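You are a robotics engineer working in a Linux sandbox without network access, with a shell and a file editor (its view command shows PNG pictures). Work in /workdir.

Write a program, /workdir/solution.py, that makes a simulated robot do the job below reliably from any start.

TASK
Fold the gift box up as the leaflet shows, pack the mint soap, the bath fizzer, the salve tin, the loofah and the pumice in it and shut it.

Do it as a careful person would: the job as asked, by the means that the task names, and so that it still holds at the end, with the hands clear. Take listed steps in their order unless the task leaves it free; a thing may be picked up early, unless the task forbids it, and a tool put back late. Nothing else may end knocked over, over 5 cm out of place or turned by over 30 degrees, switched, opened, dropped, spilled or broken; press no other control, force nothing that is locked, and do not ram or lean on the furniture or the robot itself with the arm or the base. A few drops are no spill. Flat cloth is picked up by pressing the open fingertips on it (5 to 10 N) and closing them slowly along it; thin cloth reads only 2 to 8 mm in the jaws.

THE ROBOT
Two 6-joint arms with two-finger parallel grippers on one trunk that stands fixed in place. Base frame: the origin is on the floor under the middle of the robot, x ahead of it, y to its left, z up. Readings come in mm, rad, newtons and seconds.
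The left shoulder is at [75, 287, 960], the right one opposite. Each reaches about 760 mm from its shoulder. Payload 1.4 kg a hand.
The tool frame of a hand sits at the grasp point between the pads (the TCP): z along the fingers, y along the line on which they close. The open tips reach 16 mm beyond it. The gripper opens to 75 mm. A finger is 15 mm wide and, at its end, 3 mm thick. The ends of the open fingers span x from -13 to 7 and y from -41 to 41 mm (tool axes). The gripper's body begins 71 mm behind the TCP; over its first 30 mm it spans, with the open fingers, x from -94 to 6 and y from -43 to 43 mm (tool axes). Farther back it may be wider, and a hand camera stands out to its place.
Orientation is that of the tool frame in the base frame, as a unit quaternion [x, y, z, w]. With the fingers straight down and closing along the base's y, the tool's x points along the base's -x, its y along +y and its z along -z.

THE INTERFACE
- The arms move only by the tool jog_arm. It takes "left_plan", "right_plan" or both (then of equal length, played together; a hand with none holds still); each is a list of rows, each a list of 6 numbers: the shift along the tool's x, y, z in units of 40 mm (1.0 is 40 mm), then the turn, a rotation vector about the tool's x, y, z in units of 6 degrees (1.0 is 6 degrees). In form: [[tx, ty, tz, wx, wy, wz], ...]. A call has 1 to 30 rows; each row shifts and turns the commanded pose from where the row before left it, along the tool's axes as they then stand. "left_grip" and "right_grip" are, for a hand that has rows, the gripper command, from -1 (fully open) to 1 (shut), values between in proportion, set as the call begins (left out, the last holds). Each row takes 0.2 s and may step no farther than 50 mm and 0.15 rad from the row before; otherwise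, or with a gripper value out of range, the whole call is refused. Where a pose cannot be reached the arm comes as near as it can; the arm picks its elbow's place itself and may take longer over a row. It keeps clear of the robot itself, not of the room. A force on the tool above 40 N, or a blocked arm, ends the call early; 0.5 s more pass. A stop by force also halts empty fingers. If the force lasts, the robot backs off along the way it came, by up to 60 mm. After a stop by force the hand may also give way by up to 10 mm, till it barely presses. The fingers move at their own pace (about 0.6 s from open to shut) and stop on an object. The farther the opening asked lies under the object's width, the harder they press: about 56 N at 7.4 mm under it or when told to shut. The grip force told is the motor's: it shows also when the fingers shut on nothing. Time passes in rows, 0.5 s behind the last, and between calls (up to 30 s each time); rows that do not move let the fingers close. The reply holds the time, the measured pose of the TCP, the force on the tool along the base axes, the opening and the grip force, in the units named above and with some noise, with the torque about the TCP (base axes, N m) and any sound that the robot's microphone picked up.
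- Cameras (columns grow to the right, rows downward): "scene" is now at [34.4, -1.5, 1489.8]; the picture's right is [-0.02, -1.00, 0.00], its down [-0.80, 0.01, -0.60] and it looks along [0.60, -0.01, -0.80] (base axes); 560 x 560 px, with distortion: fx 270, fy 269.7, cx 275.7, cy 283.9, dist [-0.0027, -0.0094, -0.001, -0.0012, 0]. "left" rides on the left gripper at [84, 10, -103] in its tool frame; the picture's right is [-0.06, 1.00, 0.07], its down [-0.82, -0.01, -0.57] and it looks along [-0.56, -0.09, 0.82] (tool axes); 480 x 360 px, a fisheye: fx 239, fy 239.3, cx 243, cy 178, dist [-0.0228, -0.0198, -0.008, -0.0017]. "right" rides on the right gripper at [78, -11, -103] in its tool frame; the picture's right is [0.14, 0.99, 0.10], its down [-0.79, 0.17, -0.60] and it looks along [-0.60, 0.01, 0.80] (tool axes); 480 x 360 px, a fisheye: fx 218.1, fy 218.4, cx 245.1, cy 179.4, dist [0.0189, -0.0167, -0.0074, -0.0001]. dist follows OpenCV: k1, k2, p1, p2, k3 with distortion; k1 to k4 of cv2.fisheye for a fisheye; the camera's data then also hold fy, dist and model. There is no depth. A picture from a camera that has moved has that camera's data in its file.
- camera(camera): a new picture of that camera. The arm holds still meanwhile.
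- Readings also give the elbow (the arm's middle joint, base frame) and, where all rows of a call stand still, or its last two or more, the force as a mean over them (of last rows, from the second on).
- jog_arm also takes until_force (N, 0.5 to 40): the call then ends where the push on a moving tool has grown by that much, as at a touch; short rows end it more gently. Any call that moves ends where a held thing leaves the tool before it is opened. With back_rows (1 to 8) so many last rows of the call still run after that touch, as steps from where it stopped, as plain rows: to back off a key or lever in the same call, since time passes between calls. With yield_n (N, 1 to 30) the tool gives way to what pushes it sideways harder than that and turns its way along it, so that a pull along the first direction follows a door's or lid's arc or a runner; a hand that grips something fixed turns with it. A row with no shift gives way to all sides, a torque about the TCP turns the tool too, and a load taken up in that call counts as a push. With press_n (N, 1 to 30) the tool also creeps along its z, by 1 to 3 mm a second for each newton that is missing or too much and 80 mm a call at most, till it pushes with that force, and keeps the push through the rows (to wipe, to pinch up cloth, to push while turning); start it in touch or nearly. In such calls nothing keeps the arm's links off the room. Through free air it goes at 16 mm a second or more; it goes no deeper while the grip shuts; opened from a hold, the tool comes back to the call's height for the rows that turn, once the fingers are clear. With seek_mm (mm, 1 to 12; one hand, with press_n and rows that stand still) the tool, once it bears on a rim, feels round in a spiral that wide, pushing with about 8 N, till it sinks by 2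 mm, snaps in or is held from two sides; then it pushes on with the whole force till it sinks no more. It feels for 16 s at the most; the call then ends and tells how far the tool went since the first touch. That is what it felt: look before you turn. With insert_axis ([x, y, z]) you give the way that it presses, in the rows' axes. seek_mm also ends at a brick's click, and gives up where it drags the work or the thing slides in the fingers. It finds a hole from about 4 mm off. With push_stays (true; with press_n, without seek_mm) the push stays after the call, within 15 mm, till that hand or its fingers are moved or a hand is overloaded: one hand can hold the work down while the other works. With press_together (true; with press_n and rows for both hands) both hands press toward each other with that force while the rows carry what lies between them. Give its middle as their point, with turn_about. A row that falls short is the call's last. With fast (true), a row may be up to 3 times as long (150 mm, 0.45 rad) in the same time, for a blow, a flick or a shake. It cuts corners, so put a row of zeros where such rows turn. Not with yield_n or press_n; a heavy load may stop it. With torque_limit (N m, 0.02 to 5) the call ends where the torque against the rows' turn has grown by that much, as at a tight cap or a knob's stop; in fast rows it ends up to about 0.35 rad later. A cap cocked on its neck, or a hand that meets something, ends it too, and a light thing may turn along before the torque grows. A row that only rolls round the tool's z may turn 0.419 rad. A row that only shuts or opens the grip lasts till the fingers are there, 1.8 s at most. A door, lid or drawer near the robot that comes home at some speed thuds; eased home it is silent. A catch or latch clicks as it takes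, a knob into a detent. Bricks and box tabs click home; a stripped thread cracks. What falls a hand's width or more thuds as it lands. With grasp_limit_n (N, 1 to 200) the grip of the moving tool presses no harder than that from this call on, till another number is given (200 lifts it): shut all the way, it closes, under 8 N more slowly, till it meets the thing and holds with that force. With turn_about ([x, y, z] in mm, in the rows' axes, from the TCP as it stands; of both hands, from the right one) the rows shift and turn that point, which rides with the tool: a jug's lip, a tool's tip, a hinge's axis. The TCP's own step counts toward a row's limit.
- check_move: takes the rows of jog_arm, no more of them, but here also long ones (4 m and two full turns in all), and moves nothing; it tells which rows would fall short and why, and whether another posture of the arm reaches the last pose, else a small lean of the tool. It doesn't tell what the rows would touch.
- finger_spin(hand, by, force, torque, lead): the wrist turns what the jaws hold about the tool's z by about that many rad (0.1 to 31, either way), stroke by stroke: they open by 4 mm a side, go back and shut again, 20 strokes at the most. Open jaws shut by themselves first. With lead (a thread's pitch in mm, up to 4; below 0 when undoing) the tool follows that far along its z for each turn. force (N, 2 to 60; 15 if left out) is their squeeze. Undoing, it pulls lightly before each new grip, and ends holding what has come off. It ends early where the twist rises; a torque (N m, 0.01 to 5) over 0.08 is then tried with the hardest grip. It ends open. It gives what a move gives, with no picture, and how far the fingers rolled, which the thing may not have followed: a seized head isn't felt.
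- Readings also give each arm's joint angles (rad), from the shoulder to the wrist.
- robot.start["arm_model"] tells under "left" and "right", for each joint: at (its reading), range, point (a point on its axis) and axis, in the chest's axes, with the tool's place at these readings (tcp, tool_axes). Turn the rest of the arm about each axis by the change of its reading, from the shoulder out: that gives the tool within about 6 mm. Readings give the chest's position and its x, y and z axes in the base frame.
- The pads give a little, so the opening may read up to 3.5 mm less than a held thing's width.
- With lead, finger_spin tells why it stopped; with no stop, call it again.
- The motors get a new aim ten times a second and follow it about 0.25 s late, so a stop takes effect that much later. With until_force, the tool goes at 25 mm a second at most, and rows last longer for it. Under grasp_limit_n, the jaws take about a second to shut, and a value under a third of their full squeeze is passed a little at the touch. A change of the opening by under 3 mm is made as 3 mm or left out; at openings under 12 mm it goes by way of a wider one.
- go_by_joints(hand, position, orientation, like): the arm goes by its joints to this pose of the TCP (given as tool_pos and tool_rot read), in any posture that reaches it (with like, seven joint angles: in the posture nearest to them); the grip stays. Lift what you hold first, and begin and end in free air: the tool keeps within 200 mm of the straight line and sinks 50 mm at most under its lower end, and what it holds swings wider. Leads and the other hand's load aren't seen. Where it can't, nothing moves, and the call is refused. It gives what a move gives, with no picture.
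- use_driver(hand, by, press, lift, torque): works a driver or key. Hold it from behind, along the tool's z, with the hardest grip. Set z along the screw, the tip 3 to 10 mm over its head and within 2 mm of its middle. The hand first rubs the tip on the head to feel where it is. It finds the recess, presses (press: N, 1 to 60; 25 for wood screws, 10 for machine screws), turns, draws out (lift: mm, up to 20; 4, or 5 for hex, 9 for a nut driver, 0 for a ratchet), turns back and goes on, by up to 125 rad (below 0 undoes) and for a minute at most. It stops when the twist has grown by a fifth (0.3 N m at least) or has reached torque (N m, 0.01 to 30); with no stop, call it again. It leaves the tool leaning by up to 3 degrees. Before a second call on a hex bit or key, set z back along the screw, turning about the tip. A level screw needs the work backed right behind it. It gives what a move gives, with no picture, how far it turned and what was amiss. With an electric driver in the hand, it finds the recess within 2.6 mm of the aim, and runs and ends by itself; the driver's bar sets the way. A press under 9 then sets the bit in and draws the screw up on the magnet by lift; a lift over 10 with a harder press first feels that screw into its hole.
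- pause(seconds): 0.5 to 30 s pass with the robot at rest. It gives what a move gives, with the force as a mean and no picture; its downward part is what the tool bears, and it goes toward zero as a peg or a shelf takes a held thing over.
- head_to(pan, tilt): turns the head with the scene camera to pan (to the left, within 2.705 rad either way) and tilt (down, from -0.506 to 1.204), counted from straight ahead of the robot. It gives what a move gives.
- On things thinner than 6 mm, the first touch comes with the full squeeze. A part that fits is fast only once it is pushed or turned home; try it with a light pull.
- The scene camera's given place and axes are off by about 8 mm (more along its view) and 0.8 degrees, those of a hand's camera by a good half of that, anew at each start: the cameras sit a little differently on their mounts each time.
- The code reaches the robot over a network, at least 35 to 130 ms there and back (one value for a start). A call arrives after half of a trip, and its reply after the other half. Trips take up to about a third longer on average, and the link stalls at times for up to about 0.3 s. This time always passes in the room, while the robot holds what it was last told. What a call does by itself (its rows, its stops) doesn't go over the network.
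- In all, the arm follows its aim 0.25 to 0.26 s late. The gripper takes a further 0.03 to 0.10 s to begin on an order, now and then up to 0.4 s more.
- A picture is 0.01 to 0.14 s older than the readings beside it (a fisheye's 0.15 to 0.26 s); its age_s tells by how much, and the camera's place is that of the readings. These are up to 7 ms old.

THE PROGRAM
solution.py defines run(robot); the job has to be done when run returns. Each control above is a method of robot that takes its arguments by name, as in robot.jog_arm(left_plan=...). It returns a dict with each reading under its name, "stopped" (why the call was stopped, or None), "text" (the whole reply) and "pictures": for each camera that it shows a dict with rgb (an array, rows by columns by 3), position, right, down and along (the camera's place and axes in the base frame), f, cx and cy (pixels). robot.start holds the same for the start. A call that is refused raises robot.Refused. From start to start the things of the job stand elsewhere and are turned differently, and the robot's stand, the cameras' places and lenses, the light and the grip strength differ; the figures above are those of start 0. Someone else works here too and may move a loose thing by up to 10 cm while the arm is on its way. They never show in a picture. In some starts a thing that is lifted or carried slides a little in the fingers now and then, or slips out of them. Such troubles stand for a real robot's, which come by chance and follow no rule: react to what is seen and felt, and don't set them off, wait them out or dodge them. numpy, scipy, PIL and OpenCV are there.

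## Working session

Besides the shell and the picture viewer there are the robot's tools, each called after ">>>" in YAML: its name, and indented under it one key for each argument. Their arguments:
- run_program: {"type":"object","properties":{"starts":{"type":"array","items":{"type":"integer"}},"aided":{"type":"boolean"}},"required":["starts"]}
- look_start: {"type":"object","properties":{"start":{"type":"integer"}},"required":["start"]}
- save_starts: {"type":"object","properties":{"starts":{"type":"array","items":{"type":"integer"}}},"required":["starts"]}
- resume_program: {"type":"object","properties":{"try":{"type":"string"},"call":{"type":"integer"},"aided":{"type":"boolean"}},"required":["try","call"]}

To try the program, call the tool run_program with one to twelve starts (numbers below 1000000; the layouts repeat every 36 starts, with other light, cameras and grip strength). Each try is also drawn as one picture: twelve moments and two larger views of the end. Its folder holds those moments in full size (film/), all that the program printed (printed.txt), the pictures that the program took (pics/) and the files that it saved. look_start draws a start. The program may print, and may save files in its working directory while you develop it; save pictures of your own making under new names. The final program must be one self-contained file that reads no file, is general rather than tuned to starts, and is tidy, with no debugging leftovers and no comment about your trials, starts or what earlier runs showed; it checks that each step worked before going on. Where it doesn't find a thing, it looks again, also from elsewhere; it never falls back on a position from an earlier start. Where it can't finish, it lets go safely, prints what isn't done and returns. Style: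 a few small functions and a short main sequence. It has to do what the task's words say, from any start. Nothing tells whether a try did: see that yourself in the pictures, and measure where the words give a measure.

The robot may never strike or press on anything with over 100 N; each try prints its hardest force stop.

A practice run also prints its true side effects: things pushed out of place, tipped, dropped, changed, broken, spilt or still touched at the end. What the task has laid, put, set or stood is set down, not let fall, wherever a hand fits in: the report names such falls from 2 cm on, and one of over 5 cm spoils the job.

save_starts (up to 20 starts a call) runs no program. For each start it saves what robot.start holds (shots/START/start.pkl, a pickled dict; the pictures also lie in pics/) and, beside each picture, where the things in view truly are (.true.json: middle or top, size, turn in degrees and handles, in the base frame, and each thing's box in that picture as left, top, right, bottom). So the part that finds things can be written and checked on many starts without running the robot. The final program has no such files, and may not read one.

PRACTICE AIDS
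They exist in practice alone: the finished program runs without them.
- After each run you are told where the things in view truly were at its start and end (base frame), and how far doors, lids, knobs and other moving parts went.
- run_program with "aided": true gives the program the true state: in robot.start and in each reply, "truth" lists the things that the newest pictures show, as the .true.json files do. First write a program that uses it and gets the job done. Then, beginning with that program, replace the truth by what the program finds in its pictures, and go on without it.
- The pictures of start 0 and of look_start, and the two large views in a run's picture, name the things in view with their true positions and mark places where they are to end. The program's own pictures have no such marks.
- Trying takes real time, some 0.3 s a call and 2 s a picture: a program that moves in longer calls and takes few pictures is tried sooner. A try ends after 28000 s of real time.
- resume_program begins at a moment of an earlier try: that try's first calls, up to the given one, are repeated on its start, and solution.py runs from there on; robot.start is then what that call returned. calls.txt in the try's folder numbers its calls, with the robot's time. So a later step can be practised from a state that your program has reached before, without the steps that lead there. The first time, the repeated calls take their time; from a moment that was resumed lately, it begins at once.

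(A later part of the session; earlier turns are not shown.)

```bash
cd /workdir; cat dev/plan.py dev/job.py
```

```text
STATIONS = np.array(list(product(range(240, 481, 12), range(20, 401, 19), (*range(-40, 111, 10), 25, 35, 45))), float)
TIGHT, ENOUGH, AMPLE = -8.0, 6.0, 20.0


class Rehearsal:
    """Stands in for the rig and only notes where a motion takes the hands."""

    def __init__(self, motion):
        self.scenes = [{}]
        motion(self)

    def go(self, hand, *aims, **_):
        for aim in aims:
            self.scenes.append({**self.scenes[-1], hand: aim})

    def approach(self, hand, aim, *_):
        self.go(hand, aim)

    def park(self, hand):
        self.scenes.append({other: aim for other, aim in self.scenes[-1].items() if other != hand})

    def arrived(self, *_):
        return True

    def __getattr__(self, _):
        return lambda *_, **__: None

    travel = go


def aim_slack(hand, aim, R, p):
    """The slack at an aim in each of many frames; the pose that a hard push commands must clear the plate too."""
    pose = aim.pose(R, p)
    if np.linalg.norm(aim.force) < 10:
        return slack(hand, *pose)
    command = pose_for(hand, flexed(hand, joints_for(hand, *pose), R @ aim.force, aim.point))
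    return np.minimum(slack(hand, *pose), off_plate(*command).min(-1) + 4)


def leeway(rig, motion, stations, hopeless=0):
    """How far (degrees or mm) the arms keep from their limits and from each other in a motion, at each station."""
    R, p = station_frames(stations, rig.belief.get("box")[2])
    least, scenes = np.full(len(stations), AMPLE), Rehearsal(motion).scenes
    for before, scene in zip(scenes, scenes[1:]):
        alive = np.nonzero(least > hopeless)[0]
        for hand, aim in scene.items():
            if aim is not before.get(hand) and len(alive):
                least[alive] = np.minimum(least[alive], aim_slack(hand, aim, R[alive], p[alive]))
                if aim.force[2] < -10:
                    least[alive] -= 99 * (rig.table.least(rig.table.inside, aim.place[None], stations[alive]) < 4)
    for scene in scenes:
        alive = np.nonzero(least > hopeless)[0]
        if len(scene) == 2 and len(alive):
            arms = [arm_balls(hand, *aim.pose(R[alive], p[alive])) for hand, aim in scene.items()]
            least[alive] = np.minimum(least[alive], gap(*arms))
    return least


def room_at(rig, stations, front=20):
    """How far the box keeps from other things and from tipping off the table, which it needs from u = front on."""
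    rim = placed(rig.belief.folds(), RIM_PANEL[::3], RIM_POINT[::3])
    feet = np.array([(front, 60, 0), (front, -60, 0), (76, 60, 0), (76, -60, 0)], float)
    return np.minimum(rig.table.least(rig.table.clear, rim, stations) / 2, rig.table.least(rig.table.inside, feet, stations))


def station_now(rig):
    return rig.belief.get("box")[None, [0, 1, 3]]


def leeways_here(rig, ways):
    return np.array([leeway(rig, way, station_now(rig), TIGHT)[0] for way in ways])


def wall_grip(side, flip, ahead, u=10, height=29):
    """An aim that has a standing side wall between the fingers."""
    return Aim((u, 96.5 * SIDE[side], height), turn("y", -ahead) @ hand_turn(90 - 90 * flip))


def take_wall(rig, hand, grip, angle=90):
    """Close a hand on a side wall."""
    above = grip.shifted(0, np.sign(grip.place[1]) * 40 * cos(angle), 0)
    rig.approach(hand, above.shifted(0, 0, 110 - grip.place[2]), 38)
    rig.go(hand, above.shifted(0, 0, 60 - grip.place[2]))
    rig.settle(hand, 3)
    rig.go(hand, above)
    rig.grip(hand, SHUT, 45)
    rig.check(hand, 1.0, 5.0)


def leave_wall(rig, hand, grip, folds):
    rig.grip(hand, 30)
    rig.go(hand, grip.shifted(0, 0, 110 - grip.place[2]))
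    rig.review(rig.picture(hand), folds)


def carries(rig, start, ends):
    """For each end station the leeway of the best way to carry the box there from a start, and that (hand, side, grip)."""
    legs = [start + share * (ends - start) for share in np.linspace(0.2, 1, 5)]
    passable = np.min([room_at(rig, leg) for leg in legs], 0) >= min(room_at(rig, start)[0], 3)
    best, ways = np.zeros(len(ends)), np.full(len(ends), None)
    for hand, side, flip, ahead in product(SIDE, SIDE, (1, -1), (0, 15, -15, 30, -30)):
        grip = wall_grip(side, flip, ahead)

        def holding(rig):
            rig.go(hand, grip, grip.shifted(0, 0, 80))

        at_start = leeway(rig, holding, start)[0]
        if rig.belief.folds()[side + " side"] > 55 and at_start > 0:
            score = np.min([leeway(rig, holding, leg) for leg in legs], 0).clip(max=at_start) * passable
            for k in np.nonzero(score > best + 1)[0]:
                best[k], ways[k] = score[k], (hand, side, grip)
    return best, ways


def carry(rig, hand, side, grip, station):
    """Lift the box a little by a side wall and set it down at a station."""
    angle = rig.belief.folds()[side + " side"]
    take_wall(rig, hand, grip, angle)
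    height, way = rig.belief.get("box")[2], np.linspace(station_now(rig)[0], station, 6)
    rig.go(hand, *[grip.shifted(0, 0, 6).within(*frame) for frame in zip(*station_frames(way, height))], frame=BASE, speed=120)
    rig.belief.mean[rig.belief.at["box"]] = np.insert(station, 2, height)
    rig.go(hand, grip)
    leave_wall(rig, hand, grip, {side + " side": (angle, 1.5 if angle > 80 else 6)})


def bring_box(rig, steps, front):
    """Carry the box toward where the first step, and as many as may be of the next ones, can be done.

    Tells whether the box was moved.
    """
    stations = np.r_[station_now(rig), STATIONS[room_at(rig, STATIONS, front) > 0]]
    room, score = room_at(rig, stations, front), np.zeros(len(stations))
    least = np.where(room > 0, room + 4, 0).clip(max=AMPLE)
    for ways in steps:
        first = ways is steps[0]
        alive = np.nonzero(least > (0 if first else ENOUGH + 1))[0]
        if len(alive):
            least[alive] = np.minimum(least[alive], np.max([leeway(rig, way, stations[alive]) for way in ways], 0))
        score += 3 * least.clip(min=0) if first else np.where(least > ENOUGH + 1, least - 4, 0)
    score -= 0.002 * np.linalg.norm((stations - stations[0]) * (1, 1, 3), axis=1)
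    if score[0] > max(0.8 * score.max() - 4, 0):
        return False
    direct, ways = carries(rig, station_now(rig), STATIONS)
    for target in stations[score > 0][np.argsort(-score[score > 0])][:40]:
        both = np.where((STATIONS == target).all(1), direct, 0)
        if both.max() < ENOUGH:
            both = np.minimum(direct, carries(rig, target[None], STATIONS)[0])
        if both.max() > 1:
            carry(rig, *ways[both.argmax()], STATIONS[both.argmax()])
            return True
    return False


def make_room(rig, steps, front):
    """Move the box until the first of some steps is within reach; gives the leeway of each of its ways."""
    scores = leeways_here(rig, steps[0])
    for _ in range(4):
        if (scores.max() >= ENOUGH and room_at(rig, station_now(rig), front)[0] > 0) or not bring_box(rig, steps, front):
            break
        scores = leeways_here(rig, steps[0])
    if scores.max() <= TIGHT:
        raise Unfinished("there is no room to work on the box")
    return scores


def perform(rig, name, steps, front):
    """Do the first of some steps on a panel, in the best way of those tried least."""
    scores = make_room(rig, steps, front)
    keys = [(name, way.func, k) for k, way in enumerate(steps[0])]
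    usable = np.nonzero(scores >= min(scores.max(), ENOUGH))[0]
    k = max(usable, key=lambda k: min(scores[k], 2 * ENOUGH) - 0.01 * k - AMPLE * rig.tries[keys[k]])
    rig.tries[keys[k]] += 1
    steps[0][k](rig)


def recover(rig, outcomes=({},)):
    """After a stop: get the hands free and find the box again."""
    for _ in range(4):
        try:
            rig.let_go()
            return rig.overview(outcomes)
        except Stopped:
            continue
    raise Unfinished("the hands do not come free")


HINGES = {"left side": ((0, 96.5), (0, 1), 49.5), "right side": ((0, -96.5), (0, -1), 49.5),
          "left wing": ((205, 91.5), (0, 1), 40.8), "right wing": ((205, -91.5), (0, -1), 40.8),
          "flap": ((268.5, 0), (1, 0), 40.5)}
SETTING_TIME = 10
SPRING = 0.59
CLOSED = {"back": (88, 1), "lid": (93, 6), "flap": (86, 2)}
AJAR = {"back": (48, 10), "lid": (40, 15)}
SPRUNG = {"front": (45, 10), "top": (50, 6), "inner": (50, 15)}


def astride(name, flip, lean, inset, tilt, opening=OPEN, press=0, lift=0, share=0):
    """An aim across a hinge, tilted inward about the inner fingertip, which stands so far inside the hinge."""
    hinge, out = (vec(*part, 0) for part in HINGES[name][:2])
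    down = vec(0, 0, -1)
    R = turn(np.cross(down, out), tilt) @ np.array([np.cross(flip * out, down), flip * out, down]).T
    R, along = R @ turn("y", lean), vec(0, flip * share, 0)
    corner = TIP - (5 * np.sign(lean), flip * (opening / 2 + 3), 0)
    return Aim(hinge - inset * out + (0, 0, CARD + lift) + R @ along, R, press * down, corner + along)


def lift_edge(rig, hand, flip, lean, name, angle):
    """Start a crease: one finger holds the card down, the other catches the panel's edge, and the hand tilts."""
    width = HINGES[name][2]
    at, share = partial(astride, name, flip, lean, 73 - width * cos(angle)), 12 * (angle < 6)
    rig.approach(hand, at(-2.3, lift=70))
    rig.go(hand, at(-2.3, lift=6 + width * sin(angle)))
    rig.settle(hand)
    rig.go(hand, at(-2.3), at(-2.3, press=24, share=share), speed=60)
    rig.feel_floor(hand)
    rig.go(hand, at(-2.3, 70, 24, share=share), grip=50, grasp_limit_n=17)
    rig.go(hand, at(30, 56, 24), speed=50)
    rig.go(hand, at(33, press=8), grip=OPEN, speed=80)
    rig.go(hand, at(0, press=3), at(0), at(0, lift=70))
    rig.review(rig.picture(hand), {name: (15 + angle, 12)})


def scoop_up(rig, hand, flip, lean, name, angle):
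    """Get a finger under a raised panel, pinch the panel upright and bend it a little beyond."""
    at, inward = partial(astride, name, flip, lean, 5), -vec(*HINGES[name][1], 0) * np.interp(angle, (35, 60), (0, 10))
    rig.approach(hand, at(-2.3, lift=70))
    rig.go(hand, at(-2.3, lift=12 + 50 * sin(angle)).shifted(*inward))
    rig.settle(hand)
    rig.go(hand, at(-8, 56, lift=7).shifted(*inward), grip=56)
    rig.go(hand, at(-15, 30, lift=8), at(-15, 3, lift=2), at(-15, 3, 3, 2), grip=SHUT, grasp_limit_n=40)
    rig.grip(hand, SHUT, 40)
    rig.go(hand, at(0, 3, 3, 2), at(30, 3, 3, 3))
    rig.pause(2)
    rig.go(hand, at(-10, 3, 2, 2), at(-10, 3, lift=2))
    rig.grip(hand, 36)
    rig.go(hand, at(0, 3, lift=70))
    rig.review(rig.picture(hand), {name: (66, 10)})


def bend_over(rig, hand, flip, lean, name, angle, most):
    """Pinch a standing panel and hold it bent far over, since card springs back."""
    def at(fold, depth=18, press=0):
        R = astride(name, flip, lean, 0, fold - 90).R
        return Aim((*HINGES[name][0], CARD / 2), R, (0, 0, -press), TIP + (0, 0, depth))

    start, rest = max(angle, 75), SPRING * most
    rig.approach(hand, at(90, 100), 44)
    rig.go(hand, at(start, 60))
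    rig.settle(hand)
    rig.go(hand, at(start))
    rig.grip(hand, SHUT, 45)
    rig.check(hand, 1.0, 6.0)
    rig.go(hand, at(90, press=4), at(most - 25, press=4), at(most, press=4))
    rig.pause(SETTING_TIME)
    rig.go(hand, at(most - 25, press=3), at(rest, press=2), at(rest))
    rig.grip(hand, 30)
    rig.go(hand, at(rest, 60), at(90, 100))
    rig.review(rig.picture(hand), {name: (rest, 4), **{ear: (-14, 6) for ear in FOLDS if PANELS[ear][0] == name}})


def crease_ways(name, folds=None):
    angle, goal = folds[name] if folds else 70, 72 if name == "flap" else 90
    motion = lift_edge if angle < 22 else scoop_up if angle < 55 else partial(bend_over, most=goal / SPRING)
    movable = not folds or max(folds.values()) >= 55
    return [partial(motion, hand=hand, flip=flip, lean=lean, name=name, angle=max(angle, 0))
            for lean, hand, flip in product((0,) if movable else (0, 12, -12, 22, -22), SIDE, (1, -1))]


def hold_down(rig, hand, spot):
    """Pin the box to the table with shut fingertips."""
    rig.approach(hand, spot.shifted(0, 0, 90), SHUT)
    rig.go(hand, spot.shifted(0, 0, 17), spot, Aim(spot.place, spot.R, (0, 0, -18)))
    rig.feel_floor(hand)


def let_up(rig, hand, spot):
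    rig.go(hand, spot, spot.shifted(*(vec(0, 0, 50) - 50 * spot.R[:, 2])))
    rig.park(hand)


def spot(u, v, *orientation):
    return Aim((u, v, CARD), hand_turn(*orientation))


def pushing(yaw, direction, slant=0):
    """A hand leant just so far along a push that the tapering fingers' front slants no more than given."""
    R = hand_turn(yaw)
    taper = np.degrees(np.arctan(max(-R[:, 0] @ direction, 0) + 0.3 * abs(R[:, 1] @ direction)))
    return turn(np.cross(direction, (0, 0, 1)), max(taper - slant, 0)) @ R


def tuck_ear(rig, hand, held, name, angle, yaw):
    """Sweep an ear far round with shut fingers, then set its side upright again.

    At first only the fingers' tip touches the ear, low down; a higher push would tip the side in and jam the ear.
    """
    side, end, _ = name.split()
    s, e = SIDE[side], 1 if end == "back" else -1

    def at(sweep, lift=0):
        radius, height = np.interp(sweep, (45, 115), (45, 40)), np.interp(sweep, (30, 75, 110), (12, 32, 35))
        place = (e * (73.2 + radius * cos(sweep)), s * (100 - radius * sin(sweep)), height + lift)
        return Aim(place, pushing(s * yaw, -vec(e * sin(sweep), s * cos(sweep), 0), np.interp(sweep, (65, 95, 148), (-4, 18, 35))))

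    def beside(v, w, push=0):
        return Aim((e * 50, s * v, w), at(0).R, (0, -s * push, 0))

    hold_down(rig, OTHER[hand], held)
    start = min(angle, -10) - 32
    rig.approach(hand, at(start, 80), SHUT)
    rig.go(hand, at(start))
    rig.go(hand, *[at(sweep) for sweep in np.linspace(start, 158 + 10 * e, 9)[1:]], speed=80)
    rig.pause(3)
    rig.go(hand, at(110), at(62), at(62, 55), speed=80)
    rig.go(hand, beside(135, 75), beside(135, 38))
    rig.go(hand, beside(98, 38, 1.5), beside(125, 38), beside(110, 110), speed=80)
    close = rig.picture(hand)
    rig.park(hand)
    let_up(rig, OTHER[hand], held)
    rig.review(close, {name: (88 + 6 * e, 12), side + " side": (88, 2)})


def ear_ways(name, folds=None):
    angle = folds[name] if folds else -14
    yaws = (0, 25, 50, 85, -25) if "back" in name else (75, 100, 130, 160, 55, 35)
    holds = [(hand, spot(0, -10 * s, s * yaw, 10, 35 * s)) for yaw in (10, -20, 50) for hand, s in SIDE.items()]
    holds += [("left", spot(-160, -60, *turned)) for turned in ((0, 35), (60, 38, 9), (30, 30, -27), (-75, 20, 36))]
    holds += [("left", spot(180, -70, 0, 20, 36))]
    return [partial(tuck_ear, hand=hand, held=held, name=name, angle=angle, yaw=yaw) for yaw in yaws for hand, held in holds]


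def pitched(aim, u, degrees, lift):
    """An aim as it lies when the box is tipped about its floor's edge at u."""
    R, edge = turn("y", degrees), vec(u, 0, 0)
    return aim.within(R, edge - R @ edge + (0, 0, lift))


def tip_over(rig, hand, grip, name, degrees):
    """Start the front or back wall's crease by tipping the box over it, against the table."""
    u = np.sign(degrees) * 76.5
    take_wall(rig, hand, grip)
    rig.go(hand, *[pitched(grip, u, share * degrees, 7) for share in (0.2, 0.45, 0.7, 1)], speed=60)
    rig.pause(SETTING_TIME)
    rig.go(hand, pitched(grip, u, degrees / 2, 4), grip)
    leave_wall(rig, hand, grip, {name: (20, 8)})


def tip_ways(name, folds=None):
    leans, degrees = ((-16, -8, 0), -48) if name == "front" else ((26, 34, 16), 62)
    return [partial(tip_over, hand=hand, grip=wall_grip(side, 1, lean, -25, CARD + 1), name=name, degrees=degrees)
            for hand, side, lean in product(SIDE, SIDE, leans)]


def press_top(rig, hand, top):
    """Feel about for the rolled wall's top and keep pressing on it; tells whether it was found."""
    for shift in (0, -4, 4, -8):
        aim = top.shifted(shift, 0, 0)
        rig.go(hand, aim.shifted(0, 0, 10))
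        rig.settle(hand)
        rig.go(hand, aim, Aim(aim.place, aim.R, (0, 0, -16)), speed=60)
        if rig.arrived(hand, 12):
            return True
        rig.go(hand, aim, aim.shifted(0, 0, 12))
    return False


def rolled(rig):
    """The folds of the rolled front wall; its top counts as home only if the tabs were heard to click."""
    top = 81 if rig.clicked() else 75
    return {"front": (89, 1), "top": (top, 0), "inner": (180 - top, 0), "left side": (89, 1), "right side": (89, 1),
            "left front ear": (90, 0), "right front ear": (90, 0)}


def roll_front(rig, hand, held, flip, lean):
    """Raise the front wall, roll the inner wall over the ears and pinch it, while the other hand presses its tabs home."""
    def fork(finger, u, w, tilt, opening, push=0, press=0):
        across = finger * opening / 2 + 2 * (finger > 0)
        return Aim((u, 45 * flip, w), hand_turn(-90 * flip, lean, flip * tilt), (push, 0, -press), TIP + (0, flip * across, 0))

    outer, inner, middle = (partial(fork, finger) for finger in (-1, 1, 0))
    helper, top = OTHER[hand], Aim((-72, -65 * flip, 53), held.R)
    hold_down(rig, helper, held)
    rig.travel(hand, outer(-150, 110, 0, OPEN).shifted(0, 140 * flip, 0), grip=OPEN)
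    rig.approach(hand, outer(-181, 110, 0, OPEN))
    rig.go(hand, outer(-181, 14, 2, OPEN))
    rig.go(hand, outer(-168, 22, 10, OPEN, 2), outer(-148, 42, 20, OPEN, 3), outer(-118, 56, 22, OPEN, 3), speed=80)
    rig.go(hand, outer(-98, 65, 15, 50, 2), outer(-80, 68, 12, 50, 2.5), grip=50)
    rig.pause(3)
    rig.go(hand, outer(-135, 52, 15, 50), outer(-160, 75, 5, 50), outer(-160, 115, 0, 50))
    rig.go(hand, inner(-155, 115, 0, 0), inner(-155, 62, 0, 0), grip=SHUT)
    rig.go(hand, inner(-135, 68, 10, 0, 1), speed=80)
    rig.go(hand, inner(-105, 83, 18, 42, 2), inner(-75, 88, 25, 42, 3), inner(-55, 82, 30, 42, 6, 3),
           inner(-42, 68, 30, 42, 3, 6), inner(-40, 53, 20, 42, 0, 7), speed=80, grip=42)
    rig.go(hand, outer(-82, 30, 8, 42, 0, 8), outer(-81, 18, 3, 42, 0, 6), speed=80)
    rig.grip(hand, 27)
    rig.go(hand, outer(-80, 8, 0, 27, 1, 6))
    rig.go(hand, middle(-72, 8, 1, 0))
    rig.grip(hand, SHUT)
    rig.check(hand, 5.5, 20)
    rig.go(helper, held, held.shifted(0, -20 * flip, 70), top.shifted(0, 0, 18))
    rig.look(helper, rolled(rig))
    rig.grip(hand, SHUT, 9)
    press_top(rig, helper, top)
    rig.grip(hand, 30)
    rig.go(helper, top, top.shifted(0, -40 * flip, 60))
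    rig.park(helper)
    rig.go(hand, middle(-72, 110, 0, 0))
    rig.review(rig.picture(hand), rolled(rig))


def roll_ways(name, folds=None):
    return [partial(roll_front, hand=hand, flip=flip, lean=lean, held=spot(25, -10 * flip, yaw * flip, ahead, 34 * flip))
            for lean in (10, 22, 33) for hand, flip in SIDE.items() for yaw, ahead in ((10, 10), (45, -10), (105, 20), (-30, -5))]


def lock_tabs(rig, hand, top):
    """Press the tabs home; if no top is felt, the wall may have sprung open."""
    rig.approach(hand, top.shifted(0, 0, 50), SHUT)
    others = [] if press_top(rig, hand, top) else [SPRUNG]
    rig.go(hand, top, top.shifted(0, 0, 60))
    rig.review(rig.picture(hand), rolled(rig), *others)


def lock_ways(name, folds=None):
    return [partial(lock_tabs, hand=hand, top=Aim((-71, 0, 53), hand_turn(yaw, ahead)))
            for ahead, yaw, hand in product((0, 15), (0, -40, 40), SIDE)]


def shut_lid(rig, hand, flip, back, lid):
    """One hand forks the front wall, as a stop and as a shoehorn for the flap; the other brings the lid over."""
    s, helper = SIDE[hand], OTHER[hand]

    def horn(tilt, opening, press=0, lift=0, out=0):
        return Aim((-68.5 - out, -10 * flip, 52.5 + lift), turn("y", -tilt) @ hand_turn(-90 * flip, 3), (0, 0, -press),
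                   (0, flip * opening / 2, 7))

    def on_lid(back, lid, push=0, press=0):
        (R, t), lean = panel_frames({"back": back, "lid": lid})["lid"], hand_turn(-90 * s, 10, -22 * s)
        if back + lid < 65:
            return Aim(R @ vec(270, 0, 0) + t, lean, (-push, 0, 0), (0, -4 * s, -2))
        return Aim(R @ vec(250, 0, 0) + t, lean, R @ vec(0, 0, push) - (0, 0, press), (0, -2 * s, 16))

    rig.approach(helper, horn(45, 30, lift=70), 30)
    rig.go(helper, horn(45, 30, lift=25))
    rig.settle(helper)
    rig.go(helper, horn(45, 30), horn(45, 30, 4))
    rig.go(helper, horn(45, 22, 10), grip=22)
    rig.travel(hand, on_lid(back, lid).shifted(35, 0, 70), grip=SHUT)
    rig.resync(hand)
    rig.go(hand, on_lid(back, lid).shifted(35, 0, 0))
    rig.go(hand, *[on_lid(angle, lid, 3) for angle in np.linspace(back + 5, 60, 3)], speed=80)
    rig.go(hand, on_lid(75, lid, 2), on_lid(90, lid, 1.5), on_lid(90, max(lid, 12), 1.5), speed=80)
    rig.go(hand, *[on_lid(88, max(lid, angle), 1, 0.5) for angle in (30, 42, 52)], speed=60)
    rig.go(helper, horn(45, 22, 5))
    rig.go(hand, on_lid(87, 62, 1, 1), on_lid(87, 70, 1, 1), speed=60)
    rig.go(helper, horn(32, 22, 5), horn(20, 22, 5), speed=60)
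    rig.go(hand, on_lid(87, 77, 2, 2), on_lid(87, 84, 2, 2), speed=50)
    rig.go(helper, horn(25, 22), horn(25, 22, lift=30, out=16), speed=60)
    rig.go(helper, horn(25, 22, lift=70, out=70))
    rig.go(hand, on_lid(90, 90, 0, 4), on_lid(90, 90, 0, 12), speed=50)
    if not rig.arrived(hand, 22):
        raise Stopped("the lid does not go down")
    rig.pause(SETTING_TIME)
    rig.go(hand, on_lid(90, 90), on_lid(90, 90).shifted(0, 0, 130))
    rig.review(rig.picture(helper), CLOSED, AJAR)


def shut_ways(name, folds=None):
    back, lid = (folds["back"], folds["lid"]) if folds else (20, 0)
    return [partial(shut_lid, hand=hand, flip=flip, back=back, lid=lid) for hand, flip in product(SIDE, (1, -1))]
```

```bash
cd /workdir; cat dev/pack.py dev/main.py dev/e1.py dev/mk.py dev/dry.py; cat dev/dbg.py; cat dev/L dev/ed.py
```

```text
GRASP = vec(0, 0, 6)
PLACES = np.array(list(product(np.arange(-33, 48, 4), np.arange(-60, 61, 4), [CARD])))


def finger_points(aim, opening):
    return (finger_edges(opening).reshape(-1, 3) - aim.point) @ aim.R.T + aim.place


def clearance(points, treats):
    """How far sets of points keep from the treats and from the box's walls."""
    u, v, w = np.moveaxis(points, -1, 0)
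    rooms = [np.maximum(abs(np.maximum(abs(u - 1) - 74, abs(v) - 98)) - 4, w - 54)]
    rooms += [np.maximum(treat.room(points), w - treat.place[2] - 26) for treat in treats]
    return np.min(rooms, (0, -1))


def treat_grip(place, yaw, ahead, aside):
    return Aim(place + (0, 0, 13 + abs(aside) / 2), hand_turn(yaw, ahead, aside), point=GRASP)


def reach_left(rig, hand, aim, shifts):
    """What the arm has to spare at an aim and above it, for each of some shifts."""
    box_R, box_p = rig.belief.box()
    p, R = aim.pose(box_R, box_p)
    p, R = p + shifts @ box_R.T, np.broadcast_to(R, (len(shifts), 3, 3))
    return np.minimum(slack(hand, p, R), slack(hand, p + (0, 0, 65), R)) - 5


def best_pick(rig, hand, lean, treat, others):
    """The score and the aim of the best grip with a lean; an oblong treat is best taken across."""
    def rated(skew):
        aim = treat_grip(treat.place, treat.heading + skew, *lean)
        room = clearance(finger_points(aim, span(treat, aim) + 20), others)
        return min(reach_left(rig, hand, aim, np.zeros((1, 3)))[0], 6) + min(room, 4) - (span(treat, aim) - treat.width) / 2, aim

    return max(map(rated, range(0, 360, 15)), key=lambda pick: pick[0])


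def span(treat, aim):
    """The treat's size between the fingers."""
    return treat.width + (treat.length - treat.width) * abs(aim.R[:, 1] @ turn("z", treat.heading)[:, 0])


def best_put(rig, hand, lean, treat, lengthwise, packed):
    """The score and the aim of the best free place in the box, corners first, and the treat as it will lie there."""
    def rated(yaw):
        aim, heading = treat_grip(vec(0, 0, 0), yaw, *lean), yaw + 90 * lengthwise
        end = turn("z", heading)[:, 0] * (treat.length - treat.width) / 2
        fits = (abs(PLACES - (7, 0, 0)) + abs(end) + treat.width / 2 <= (58, 78, 99)).all(1)
        fingers = finger_points(aim, (treat.length if lengthwise else treat.width) + 8)
        rooms = [clearance(PLACES[:, None] + fingers, packed), reach_left(rig, hand, aim, PLACES)]
        rooms += [other.room(PLACES + way * end) - treat.width / 2 + 3 for other in packed for way in (1, -1)]
        score = np.min(rooms, 0).clip(max=5) + 0.08 * abs(PLACES - (7, 0, 0)).sum(1) - 99 * ~fits
        place = PLACES[score.argmax()]
        return score.max(), aim.shifted(*place), Treat(place, heading, treat.length, treat.width)

    return max(map(rated, range(0, 360, 15)), key=lambda put: put[0])


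def plan_transfer(rig, treat, others, packed):
    """The hand, the aims for picking and putting and the treat's new place; the hand keeps its lean, so the treat stays level."""
    best = (-np.inf,)
    for ahead, aside, hand in product((0, 10, -10, 20, -20, 30, -30, 38), (0, 8, -8), ("right", "left")):
        score, pick = best_pick(rig, hand, (ahead, aside), treat, others + packed)
        score -= 0.13 * abs(ahead) + 0.25 * abs(aside) + (hand == "left")
        if score + 13 > best[0]:
            lengthwise = span(treat, pick) > treat.width + 0.9 * (treat.length - treat.width)
            more, put, laid = best_put(rig, hand, (ahead, aside), treat, lengthwise, packed)
            if score + more > best[0]:
                best = (score + more, hand, pick, put, laid)
    return best[1:]


def seen_treats(rig, view, middle, reach):
    """The treats that a picture shows round a place, in the box's frame, each on the level it lies on."""
    (R, p), eye = rig.belief.box(), rig.belief.camera(view)[1]
    treats = spot_treats(rig.belief, view, R @ vec(*middle[:2], BOARD_HEIGHT) + p, reach, 2 if reach > 200 else 1.5)
    for treat in treats:
        on_board = (abs((treat.place - (*rig.table.board[:2], 0)) @ turn("z", rig.table.board[2]))[:2] < BOARD.max(0)).all()
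        ray = treat.place + (0, 0, TREAT_HEIGHT) - eye
        treat.place = R.T @ (treat.place - (0 if on_board else BOARD_HEIGHT - 2) * ray / ray[2] - p)
        treat.heading -= rig.belief.get("box")[3]
    return [treat for treat in treats if treat.score > 0.5]


def loose_treats(rig, packed, mistaken):
    """The treats that are not packed yet, seen from the head or else with a hand's camera."""
    def unknown(treats):
        return [treat for treat in treats if all(other.room(treat.place) > 0 for other in packed + mistaken)]

    view = rig.overview()
    rig.table.find_board(rig.belief, view)
    R, p = rig.belief.box()
    board = R.T @ (vec(*rig.table.board[:2], p[2]) - p)
    treats = [treat for treat in unknown(seen_treats(rig, view, 0.6 * board, 380)) if treat.score > 0.62]
    for share in (0, 0.4, 0.8, 1.1):
        if not treats:
            rig.travel("right", Aim(p + R @ (share * board) + (40, 0, 150), DOWN), BASE, grip=OPEN)
            treats = unknown(seen_treats(rig, rig.picture("right"), share * board, 150))
    return treats[:TREAT_COUNT - len(packed)]


def transfer(rig, treat, hand, pick, put):
    """Take a treat with a gentle grip, carry it over the wall and set it down."""
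    size = span(treat, pick)
    rig.park(OTHER[hand])
    rig.travel(hand, pick.shifted(0, 0, 65), grip=size + 20)
    rig.go(hand, pick.shifted(0, 0, 28))
    rig.settle(hand)
    rig.go(hand, pick)
    rig.grip(hand, SHUT, 10)
    rig.check(hand, 12, size + 6)
    rig.go(hand, pick.shifted(0, 0, 67 - treat.place[2]))
    rig.travel(hand, put.shifted(0, 0, 64))
    rig.look(hand)
    rig.go(hand, put.shifted(0, 0, 28))
    rig.settle(hand)
    rig.go(hand, put, speed=80)
    rig.check(hand, 12, size + 6)
    rig.grip(hand, max(treat.width, rig.opening(hand)) + 8)
    rig.go(hand, put.shifted(0, 0, 90))


def pack(rig):
    """Put the treats in the box, the biggest first."""
    packed, mistaken = [], []
    for _ in range(4 * TREAT_COUNT):
        try:
            treats = loose_treats(rig, packed, mistaken)
            if not treats:
                mistaken.clear()
                continue
            treat = max(treats, key=lambda treat: treat.length)
            others = [other for other in treats if other is not treat]
            hand, pick, _, _ = plan_transfer(rig, treat, others, packed)
            rig.park(OTHER[hand])
            rig.travel(hand, pick.shifted(0, 0, 80), grip=OPEN, speed=220, grasp_limit_n=200)
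            rig.resync(hand)
            near = seen_treats(rig, rig.picture(hand), treat.place, 22)
            if not near:
                mistaken.append(treat)
                continue
            *way, laid = plan_transfer(rig, near[0], others, packed)
            transfer(rig, near[0], *way)
            packed.append(laid)
        except Stopped:
            rig.let_go()
        if len(packed) == TREAT_COUNT:
            return
    raise Unfinished(f"only {len(packed)} of the {TREAT_COUNT} treats are in the box")


def look_into(rig, yaw):
    rig.approach("right", Aim((15, 0, 100), hand_turn(yaw, 12)))


def pack_ways():
    return [partial(look_into, yaw=yaw) for yaw in (-30, 0, 30, 60)]


Stage = namedtuple("Stage", "task panels least ways front")
STAGES = [
    Stage("raise the sides", ("left side", "right side"), 85, crease_ways, -20),
    Stage("tuck in the ears", [name for name in FOLDS if "ear" in name], 66, ear_ways, -20),
    Stage("crease the front wall", ("front",), 11, tip_ways, -115),
    Stage("roll the inner wall over", ("front",), 84, roll_ways, -72),
    Stage("press the tabs home", ("top",), 80, lock_ways, -72),
    Stage("fold the wings", ("left wing", "right wing"), 85, crease_ways, 20),
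    Stage("fold the flap", ("flap",), 68, crease_ways, 20),
    Stage("crease the back wall", ("back",), 12, tip_ways, 20),
    Stage("shut the lid", ("lid",), 82, shut_ways, -76),
]


def calibrate(rig, hand):
    """Learn an arm's and its camera's errors from three looks at the blank."""
    s, (_, middle) = SIDE[hand], rig.belief.box()
    toward = (middle - SHOULDER[hand]) * (1, 1, 0)
    near = middle - unit(toward) * max(np.linalg.norm(toward) - 480, 0)
    for x, y, z, *orientation in ((-10, 0, 130, -20, 0, 0), (0, 40, 70, -80, 10, 0), (0, 70, 70, 0, 5, -30)):
        place = vec(max(near[0], 330), *near[1:]) + (x, s * y, z)
        rig.travel(hand, Aim(place, hand_turn(*vec(*orientation) * (s, 1, s))), BASE, speed=220)
        rig.belief.see_box(rig.picture(hand))
    rig.park(hand)


def survey(rig):
    """Find the blank and the free room round it."""
    rig.move({hand: [PARK[hand]] for hand in SIDE}, frame=BASE)
    rig.belief.reset("box", (390, 150, 740, 30), (10, 10, 8, 2))
    rig.overview(lost=True)
    for hand in SIDE:
        calibrate(rig, hand)
    view = rig.overview()
    rig.table = Table(rig.belief, view)


def outcomes_of_stop(name, folds):
    """How the box may be folded after the work on a panel was broken off."""
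    if name in ("front", "top") and folds["inner"] > 90:
        return [{}]
    return [{}, *({name: (angle, 12)} for angle in (25, 55, 85)), *{"front": [SPRUNG], "lid": [AJAR, CLOSED]}.get(name, [])]


def fold(rig, stage):
    """Work on a stage's panels, the handiest first, until each is seen to stand at its angle by itself."""
    later = ([after.ways(name) for after in STAGES[STAGES.index(stage) + 1:] for name in after.panels if name != "top"] + [pack_ways()])[:3]
    for _ in range(4 + 6 * len(stage.panels)):
        folds = rig.belief.folds()
        left = [name for name in stage.panels if folds[name] < stage.least]
        if not left:
            return
        name = max(left, key=lambda name: min(leeways_here(rig, stage.ways(name, folds)).max(), ENOUGH))
        left.sort(key=name.__ne__)
        try:
            perform(rig, name, [stage.ways(name, folds), *map(stage.ways, left), *later], stage.front)
        except Stopped:
            recover(rig, outcomes_of_stop(name, rig.belief.folds()))
    raise Unfinished("the card does not stay folded")
def main(rig):
    VERB[0]=0; DES[0]=80; BUDGET[0]=60
    if STAGE is None:
        survey(rig); b=rig.robot.T.get('gift box')
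        if b: rig.off=vec(*b['centre'],b['yaw']+90)-rig.belief.get('box')
        say('box',np.round(rig.belief.get('box')).astype(int))
    for stage in STAGES[:-1]: fold(rig,stage)
    if not getattr(rig,'packed',0):
        bring_box(rig,[shut_ways('lid'),pack_ways()],-76); make_room(rig,[shut_ways('lid'),pack_ways()],-76); mark(rig,'pack')
        pack(rig); rig.packed=1
    BUDGET[0]=2; fold(rig,STAGES[-1]); mark(rig,'end')
import zlib,sys,pickle,base64,glob,os
exp=sys.argv[1]; res='None'; st='None'
if len(sys.argv)>2:
    run=glob.glob(f'/workdir/runs/{int(sys.argv[2].split("_")[0]):03d}_start{sys.argv[2].split("_")[1] if "_" in sys.argv[2] else "*"}')[0]; m=pickle.load(open(run+'/marks.pkl','rb'))[sys.argv[3]]
    res=repr(base64.b64encode(zlib.compress(pickle.dumps(m)))); st=repr(sys.argv[3]); print(os.path.basename(run),'call',m['n'])
parts=[p for p in ('kin','vis','find','rig','plan','job','pack','main','dbg') if os.path.exists(f'/workdir/dev/{p}.py')]
open('/workdir/solution.py','w').write(''.join(open(f'/workdir/dev/{p}.py').read() for p in parts)+f'RESUME={res}\nSTAGE={st}\n'+open(f'/workdir/dev/{exp}.py').read())
exec(open('/workdir/dev/off.py').read())
import time
LEAF={5:(75,82,207,58),6:(55,55,166,38),7:(8,50,133,45),8:(130,40,234,48),12:(70,56,191,56),20:(72,54,180,48),22:(105,62,208,73),23:(110,72,232,70),24:(50,42,156,35),25:(70,42,195,40),26:(150,50,253,55),27:(85,52,203,60),31:(75,68,185,62),32:(75,80,187,55)}
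def layout(s):
    st,T=shot(s); v=View('scene',st['pictures']['scene']); b=T['gift box']; rig=Rig(Fake()); B=rig.belief
    B.reset('box',(*b['centre'],(b['yaw']+240)%360-150),1); t=rig.table=Table(B,v)
    top=(t.inside>0).astype(np.uint8); top[MAP[...,0]>560]=0
    pts=np.argwhere(top>0); near=np.array([(pts[pts[:,1]==c,0].min(),c) for c in range(130,235) if (pts[:,1]==c).any()]); k=np.polyfit(near[:,1],near[:,0],1)
    I,J=np.indices(top.shape); top=((I>np.polyval(k,J))&(MAP[...,0]>195)).astype(np.uint8)
    top=cv2.fillConvexPoly(top,cv2.convexHull(cv2.findNonZero(top|t.mask(box_outlines(B,v),station_now(rig)[0]))),1)
    tb=T.get('treats board'); t.board=vec(*tb['centre'][:2],tb['yaw']+90*(tb['size'][0]<tb['size'][1])) if tb else t.board; th=t.mask([BOARD],t.board)
    th=cv2.dilate(th,disc(1)); c0,r0,c1,r1=LEAF.get(s,(60,30,250,30)); a,bb=vec(888-3.5*r0,700-3.5*c0),vec(888-3.5*r1,700-3.5*c1)
    th|=t.mask([np.array([a,bb,bb+(300,0),a+(300,0)])],(0,0,0))
    t.inside,t.clear=(CELL*cv2.distanceTransform(a,cv2.DIST_L2,5) for a in (top,1-th)); return rig
OUT=[]
def carry(rig,hand,side,grip,station):
    rig.belief.mean[rig.belief.at['box']]=np.insert(station,2,rig.belief.get('box')[2]); OUT.append('[%d %d %d]'%tuple(station))
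def perform(rig,name,steps,front):
    sc=make_room(rig,steps,front); a=rig.belief.folds()[name]; f=steps[0][0].func.__name__
    OUT.append(('' if sc.max()>=ENOUGH else '??%.0f'%sc.max())+f[:2]+''.join(w[0] for w in name.split()))
    new={'lift_edge':30,'scoop_up':65,'bend_over':72 if name=='flap' else 88,'tuck_ear':88,'tip_over':20,'roll_front':90,'shut_lid':90}[f]; rig.belief.reset(name,new,0)
    if f=='roll_front': rig.belief.reset('top',81,0); rig.belief.reset('inner',99,0)
def dry(s):
    real=sorted(glob.glob(f'/workdir/runs/*_start{s}/trace.pkl')); real=[r for r in real if r>'/workdir/runs/091' and logs(r.split('/')[-2].replace('start',''))[0]['n']<9]
    if real:
        r=real[-1].split('/')[-2].replace('start',''); rig=load(r,next(iter(pickle.load(open(rundir(r)+'/marks.pkl','rb'))))); rig.table=Table(rig.belief,view_of(logs(r)[7]))
    else: rig=layout(s)
    OUT[:]=[str(s),'[%d %d %d]'%tuple(station_now(rig)[0])]; t=time.time()
    try:
        for st in STAGES: fold(rig,st)
    except Unfinished: OUT.append('**'+st.task.split()[-1])
    return ' '.join(OUT)+' %.0fs'%(time.time()-t)
if __name__=='__main__':
    from multiprocessing import Pool
    with Pool(2) as p: R=p.map(dry,[int(a) for a in sys.argv[1:]] or range(36),1)
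    open('/tmp/dry.txt','w').write('\n'.join(R))
    for r in R:
        w=r.split(); bad=[x for x in w if x[:2] in('**','??')]; first=9
        if bad or first<8 or len(R)<8: print(r if len(R)<8 else ' '.join(w[:4]+bad))
    print('carries',[r.count('[')-1 for r in R],'time',max(int(r.split()[-1][:-1]) for r in R))


import zlib, traceback, pickle, copy, base64, time
np.set_printoptions(precision=1,suppress=True,linewidth=200)
SHORT={'front wall':'front','wall top':'top','inner wall':'inner','back wall':'back','lid flap':'flap','left lid wing':'left wing','right lid wing':'right wing'}
ABBR=lambda k:''.join(w[0] for w in k.split()) if ' ' in k else k
class Spy:
    def __init__(s,robot): s.r=robot; s.Refused=robot.Refused; s.T={}; s.cur={}; s.n=0; s.snd=[]; s.start=s.note(robot.start)
    def note(s,r):
        s.cur={t['name']:t for t in r.get('truth',[])}; s.T.update(s.cur)
        for k,v in r.items():
            if 'out of reach' in k or (k=='stopped' and v): say('  !!',s.n,k if k!='stopped' else '',str(v).replace('stopped in ','')[:62],nl='')
            if 'sound' in k or 'hear' in k: say('~~',s.n,v,nl='')
        return r
    def __getattr__(s,k):
        def f(**kw):
            r=getattr(s.r,k)(**kw); s.n+=1; return s.note(r)
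        return f
LOG=[]; DES=[15]; LAST={}
def say(*a,nl='\n'):
    with open('log.txt','a') as f: print(nl+str(a[0]),*a[1:],file=f,end=' ')
def tfolds(T):
    return {SHORT.get(k[9:],k[9:]):t['now'] for k,t in T.items() if 'now' in t}
def tbox(rig):
    b=rig.robot.cur.get('gift box')
    if not b: return ''
    R,p=rig.belief.box(); d=np.round(R.T@(vec(*b['centre'])-p-vec(0,0,1.5))).astype(int)
    return f"{d} {((b['yaw']+90-rig.belief.get('box')[3]+180)%360-180) if 'yaw' in b else 99:.1f}"+(f" tilt{b['tilt']}" if b.get('tilt') else '')
def newbox(rig):
    t=tbox(rig); o=LAST.get('box'); LAST['box']=t or o; return '' if t==o else t
def sh(rig,h=None,tag=''):
    R,p=rig.belief.box(); o=[]
    for h in ([h] if h else SIDE):
        o+=[h[0],np.round(R.T@(rig.aim[h].place-p)).astype(int),np.round(rig.where(h)).astype(int),'F',np.round(R.T@rig.reading[h+'_ft_force']).astype(int),f'w{rig.opening(h):.0f}','L',np.round(np.degrees(np.arcsin((R.T@rig.belief.tool(h,rig.joints(h))[1])[:2,2]))).astype(int)]
    o+=[f'DESYNC{h[0]}{d:.0f}' for h in SIDE for d in [np.linalg.norm(rig.felt_command(h)[0]-rig.command[h][0])] if d>DES[0]]
    g=gap(*[arm_balls(h,*rig.read_pose(h)) for h in SIDE]); o+=[f'gap{g:.0f}'] if g<25 else []
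    say(rig.robot.n,tag,*o,'|',newbox(rig),' '.join(f'{ABBR(k)}={v:.1f}' if abs(v)<10 else f'{ABBR(k)}={v:.0f}' for k,v in sorted(tfolds(rig.robot.cur).items()) if abs(v-LAST.get(k,0))>.7)); LAST.update({k:v for k,v in tfolds(rig.robot.cur).items() if abs(v-LAST.get(k,0))>.7})
_see=Belief.see_box; _pic=Rig.picture; _move=Rig.move
SEE=[0.6]; TRACE=[]; RIG=[]; VERB=[1]
def picture(rig,cam):
    v=_pic(rig,cam); LOG.append(dict(n=rig.robot.n,name=cam,pic=v.lens,tool=rig.read_pose(cam) if cam in SIDE else None,before=(rig.belief.mean.copy(),rig.belief.cov.copy()),truth=dict(rig.robot.cur),T=dict(rig.robot.T),off=getattr(rig,'off',None),where=[f.name for f in traceback.extract_stack()[-7:-1]],q={h:rig.joints(h) for h in SIDE},w={h:rig.opening(h) for h in SIDE})); v.index=len(LOG)-1; return v
def see_box(b,view,*a,**k):
    LOG[view.index].setdefault('fits',[]).append((b.mean.copy(),b.cov.copy())); LOG[view.index]['before']=LOG[view.index]['fits'][0]
    r=_see(b,view,*a,**k); LOG[view.index]['after']=b.mean.copy(); LOG[view.index].setdefault('shares',[]).append(r)
    if r<SEE[0] and view.index and len(LOG[view.index]['shares'])==1: say(f'<{view.name[0]}#{view.index}:{100*r:.0f}>',nl='')
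    return r
def where(self, hand, point=None):
    (p, R), (box_R, box_p) = self.belief.tool(hand, self.joints(hand)), self.belief.box()
    return box_R.T @ (p + R @ (self.aim[hand].point if point is None else vec(*point)) - box_p)
Rig.where=where
def move(rig,paths,*a,**k):
    r=_move(rig,paths,*a,**k)
    R,p=rig.belief.box()
    for h in paths: TRACE.append(dict(n=rig.robot.n,h=h,at=[(f.name,f.line) for f in traceback.extract_stack()[-5:-1] if f.name not in('go','move','travel')][-1],aim=R.T@(rig.aim[h].place-p),pos=rig.where(h),F=R.T@rig.reading[h+'_ft_force'],push=R.T@rig.aim[h].force,w=rig.opening(h),folds=tfolds(rig.robot.T),box=tbox(rig)))
    if VERB[0]: sh(rig,list(paths)[0] if len(paths)==1 else None)
    return r
Belief.see_box=see_box; Rig.picture=picture; Rig.move=move
MARKS={}
def mark(rig,name,loud=1):
    rig.reading=rig.robot.pause(seconds=0.5)
    MARKS[name]=copy.deepcopy(dict({k:v for k,v in rig.__dict__.items() if k not in('tries','robot','reading','belief','aim','table')},table=rig.table and {k:np.asarray(v).clip(-999,255).astype(np.uint8) if k!='board' else v for k,v in rig.table.__dict__.items()},n=rig.robot.n,T=rig.robot.T,belief=rig.belief.__dict__,aim={h:a.__dict__ for h,a in rig.aim.items()}))
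    if loud: say('== mark',name,rig.robot.n,f"t={rig.reading['time_s']:.0f}")
def begin(robot):
    rig=Rig(Spy(robot)); RIG[:]=[rig]
    if RESUME:
        m=pickle.loads(zlib.decompress(base64.b64decode(RESUME))); rig.robot.n=m.pop('n'); rig.robot.T=m.pop('T'); rig.belief.__dict__.update(m.pop('belief')); rig.aim={h:Aim(**a) for h,a in m.pop('aim').items()}; t=m.pop('table'); rig.table=Table.__new__(Table); rig.table.__dict__.update({k:v.astype(float) for k,v in (t or {}).items()}); rig.__dict__.update(m)
    return rig
def run(robot):
    rig=begin(robot)
    try: main(rig)
    except (Unfinished,SystemError) as e: say('END',e)
    except Exception: say(traceback.format_exc()[-700:])
    finally:
        pickle.dump(LOG,open('log.pkl','wb')); pickle.dump(TRACE,open('trace.pkl','wb')); pickle.dump(MARKS,open('marks.pkl','wb'))
_perform=perform; _carry=carry; _pause=Rig.pause; _recover=recover; _review=Rig.review; _transfer=transfer; _fold=fold
def recover(rig,*a):
    import sys
    say('RECOVER',str(sys.exc_info()[1])[:25]); _recover(rig,*a); say(changes(rig),nl='')
def carry(rig,hand,side,grip,station):
    mark(rig,str(rig.robot.n+1),0); say(rig.robot.n,'carry',hand[0]+side[0],station.astype(int)); _carry(rig,hand,side,grip,station)
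def told(way):
    def f(rig):
        if isinstance(rig,Rig):
            mark(rig,str(rig.robot.n+1),0)
            say(rig.robot.n,way.func.__name__.split('_')[0],*[ABBR(v) if k=='name' else v[0].upper() if k=='hand' else v for k,v in way.keywords.items() if k in('hand','name','yaw','lean') and (v!=0 or k=='yaw')])
        way(rig)
    f.func=way.func
    return f
def changes(rig,th=3,bel=1):
    B=rig.belief.folds(); T=tfolds(rig.robot.T); o=[]
    for k in FOLDS:
        t=T.get(k,0) if T else B[k]
        if abs(t-LAST.get(k,0))>th or bel and abs(B[k]-LAST.get('b'+k,0))>th:
            o.append(f'{ABBR(k)}={t:.0f}'+(f'/{B[k]:.0f}' if bel and abs(B[k]-t)>3.5 else '')); LAST[k]=t
            if bel: LAST['b'+k]=B[k]
    return ' '.join(o)
def review(rig,*a):
    _review(rig,*a); b=rig.robot.cur.get('gift box'); say('>',changes(rig),nl='')
    if b and hasattr(rig,'off'):
        d=vec(*b['centre'],b['yaw']+90)-rig.belief.get('box')-rig.off; d[3]=(d[3]+180)%360-180
        if np.hypot(*d[:2])>7 or abs(d[3])>3 or abs(d[2])>7: say('ERR',np.round(d).astype(int),nl='')
        rig.off=rig.off+0.4*d
BUDGET=[999]
def perform(rig,name,steps,*a,**k):
    BUDGET[0]-=1
    if BUDGET[0]<0: raise SystemError('budget')
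    return _perform(rig,name,[[told(w) for w in steps[0]],*steps[1:]],*a,**k)
def pause(rig,s):
    _pause(rig,s)
    if s>1 and VERB[0]: say('(',changes(rig,9,0),')',nl='')
Rig.pause=pause; Rig.review=review
ITEMS=('pumice','mint soap','loofah','salve tin','bath fizzer')
def nearest(rig,place):
    R,p=rig.belief.box(); c=[(np.linalg.norm((d:=R.T@(vec(*t['centre'])-p-rig.off[:3])-place)[:2]),n,d,t) for n,t in rig.robot.cur.items() if n in ITEMS]
    if not c: return ''
    _,n,d,t=min(c); return f"{n[:4]} {np.round(d).astype(int)} y{(t.get('yaw',0)-rig.belief.get('box')[3])%180:.0f}"+(f" tilt{t['tilt']}" if t.get('tilt') else '')
def transfer(rig,t,hand,pick,put):
    say(rig.robot.n,'take',hand,np.round(t.place).astype(int),f'{t.length}x{t.width} y{t.heading%180:.0f} s{t.score:.2f} lean{np.degrees(np.arccos(-pick.R[2,2])):.0f}',nearest(rig,t.place))
    _transfer(rig,t,hand,pick,put); say('put',np.round(put.place[:2]).astype(int),nearest(rig,put.place)[4:],nl='')
#!/usr/bin/env python3
import sys,glob,re
for d in sorted(glob.glob('/workdir/runs/*'))[-int(sys.argv[1]):]:
    s=open(d+'/log.txt').read(); s=re.sub(r' +',' ',s).replace('[ ','[').replace('left','L').replace('right','R').replace('; the commanded pose is now the measured one','')
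    if len(sys.argv)<3:
        s=re.sub(r'\n\d+ (lift|scoop|bend) \w \w+ > (\w+=[\d/]+)( \w[fb]e=-[\d/-]+)* (?=\n)',r' \2',s); s=re.sub(r'\n\d+ carry \w+ (\[[-\d ]+\]) > (?=\n)',r' \1',s); s=re.sub(r' \d+x\d+ y\d+ s[\d.]+| y\d+','',s)
    print('#####',d.split('/')[-1],s)
def sub(f,a,b,n=1):
    s=open(f'/workdir/dev/{f}.py').read(); assert a in s,(f,a); open(f'/workdir/dev/{f}.py','w').write(s.replace(a,b) if n==0 else s.replace(a,b,n))
def cut(f,a,b,new):
    s=open(f'/workdir/dev/{f}.py').read(); i=s.index(a); j=s.index(b,i) if b else len(s); open(f'/workdir/dev/{f}.py','w').write(s[:i]+new+s[j:])
```

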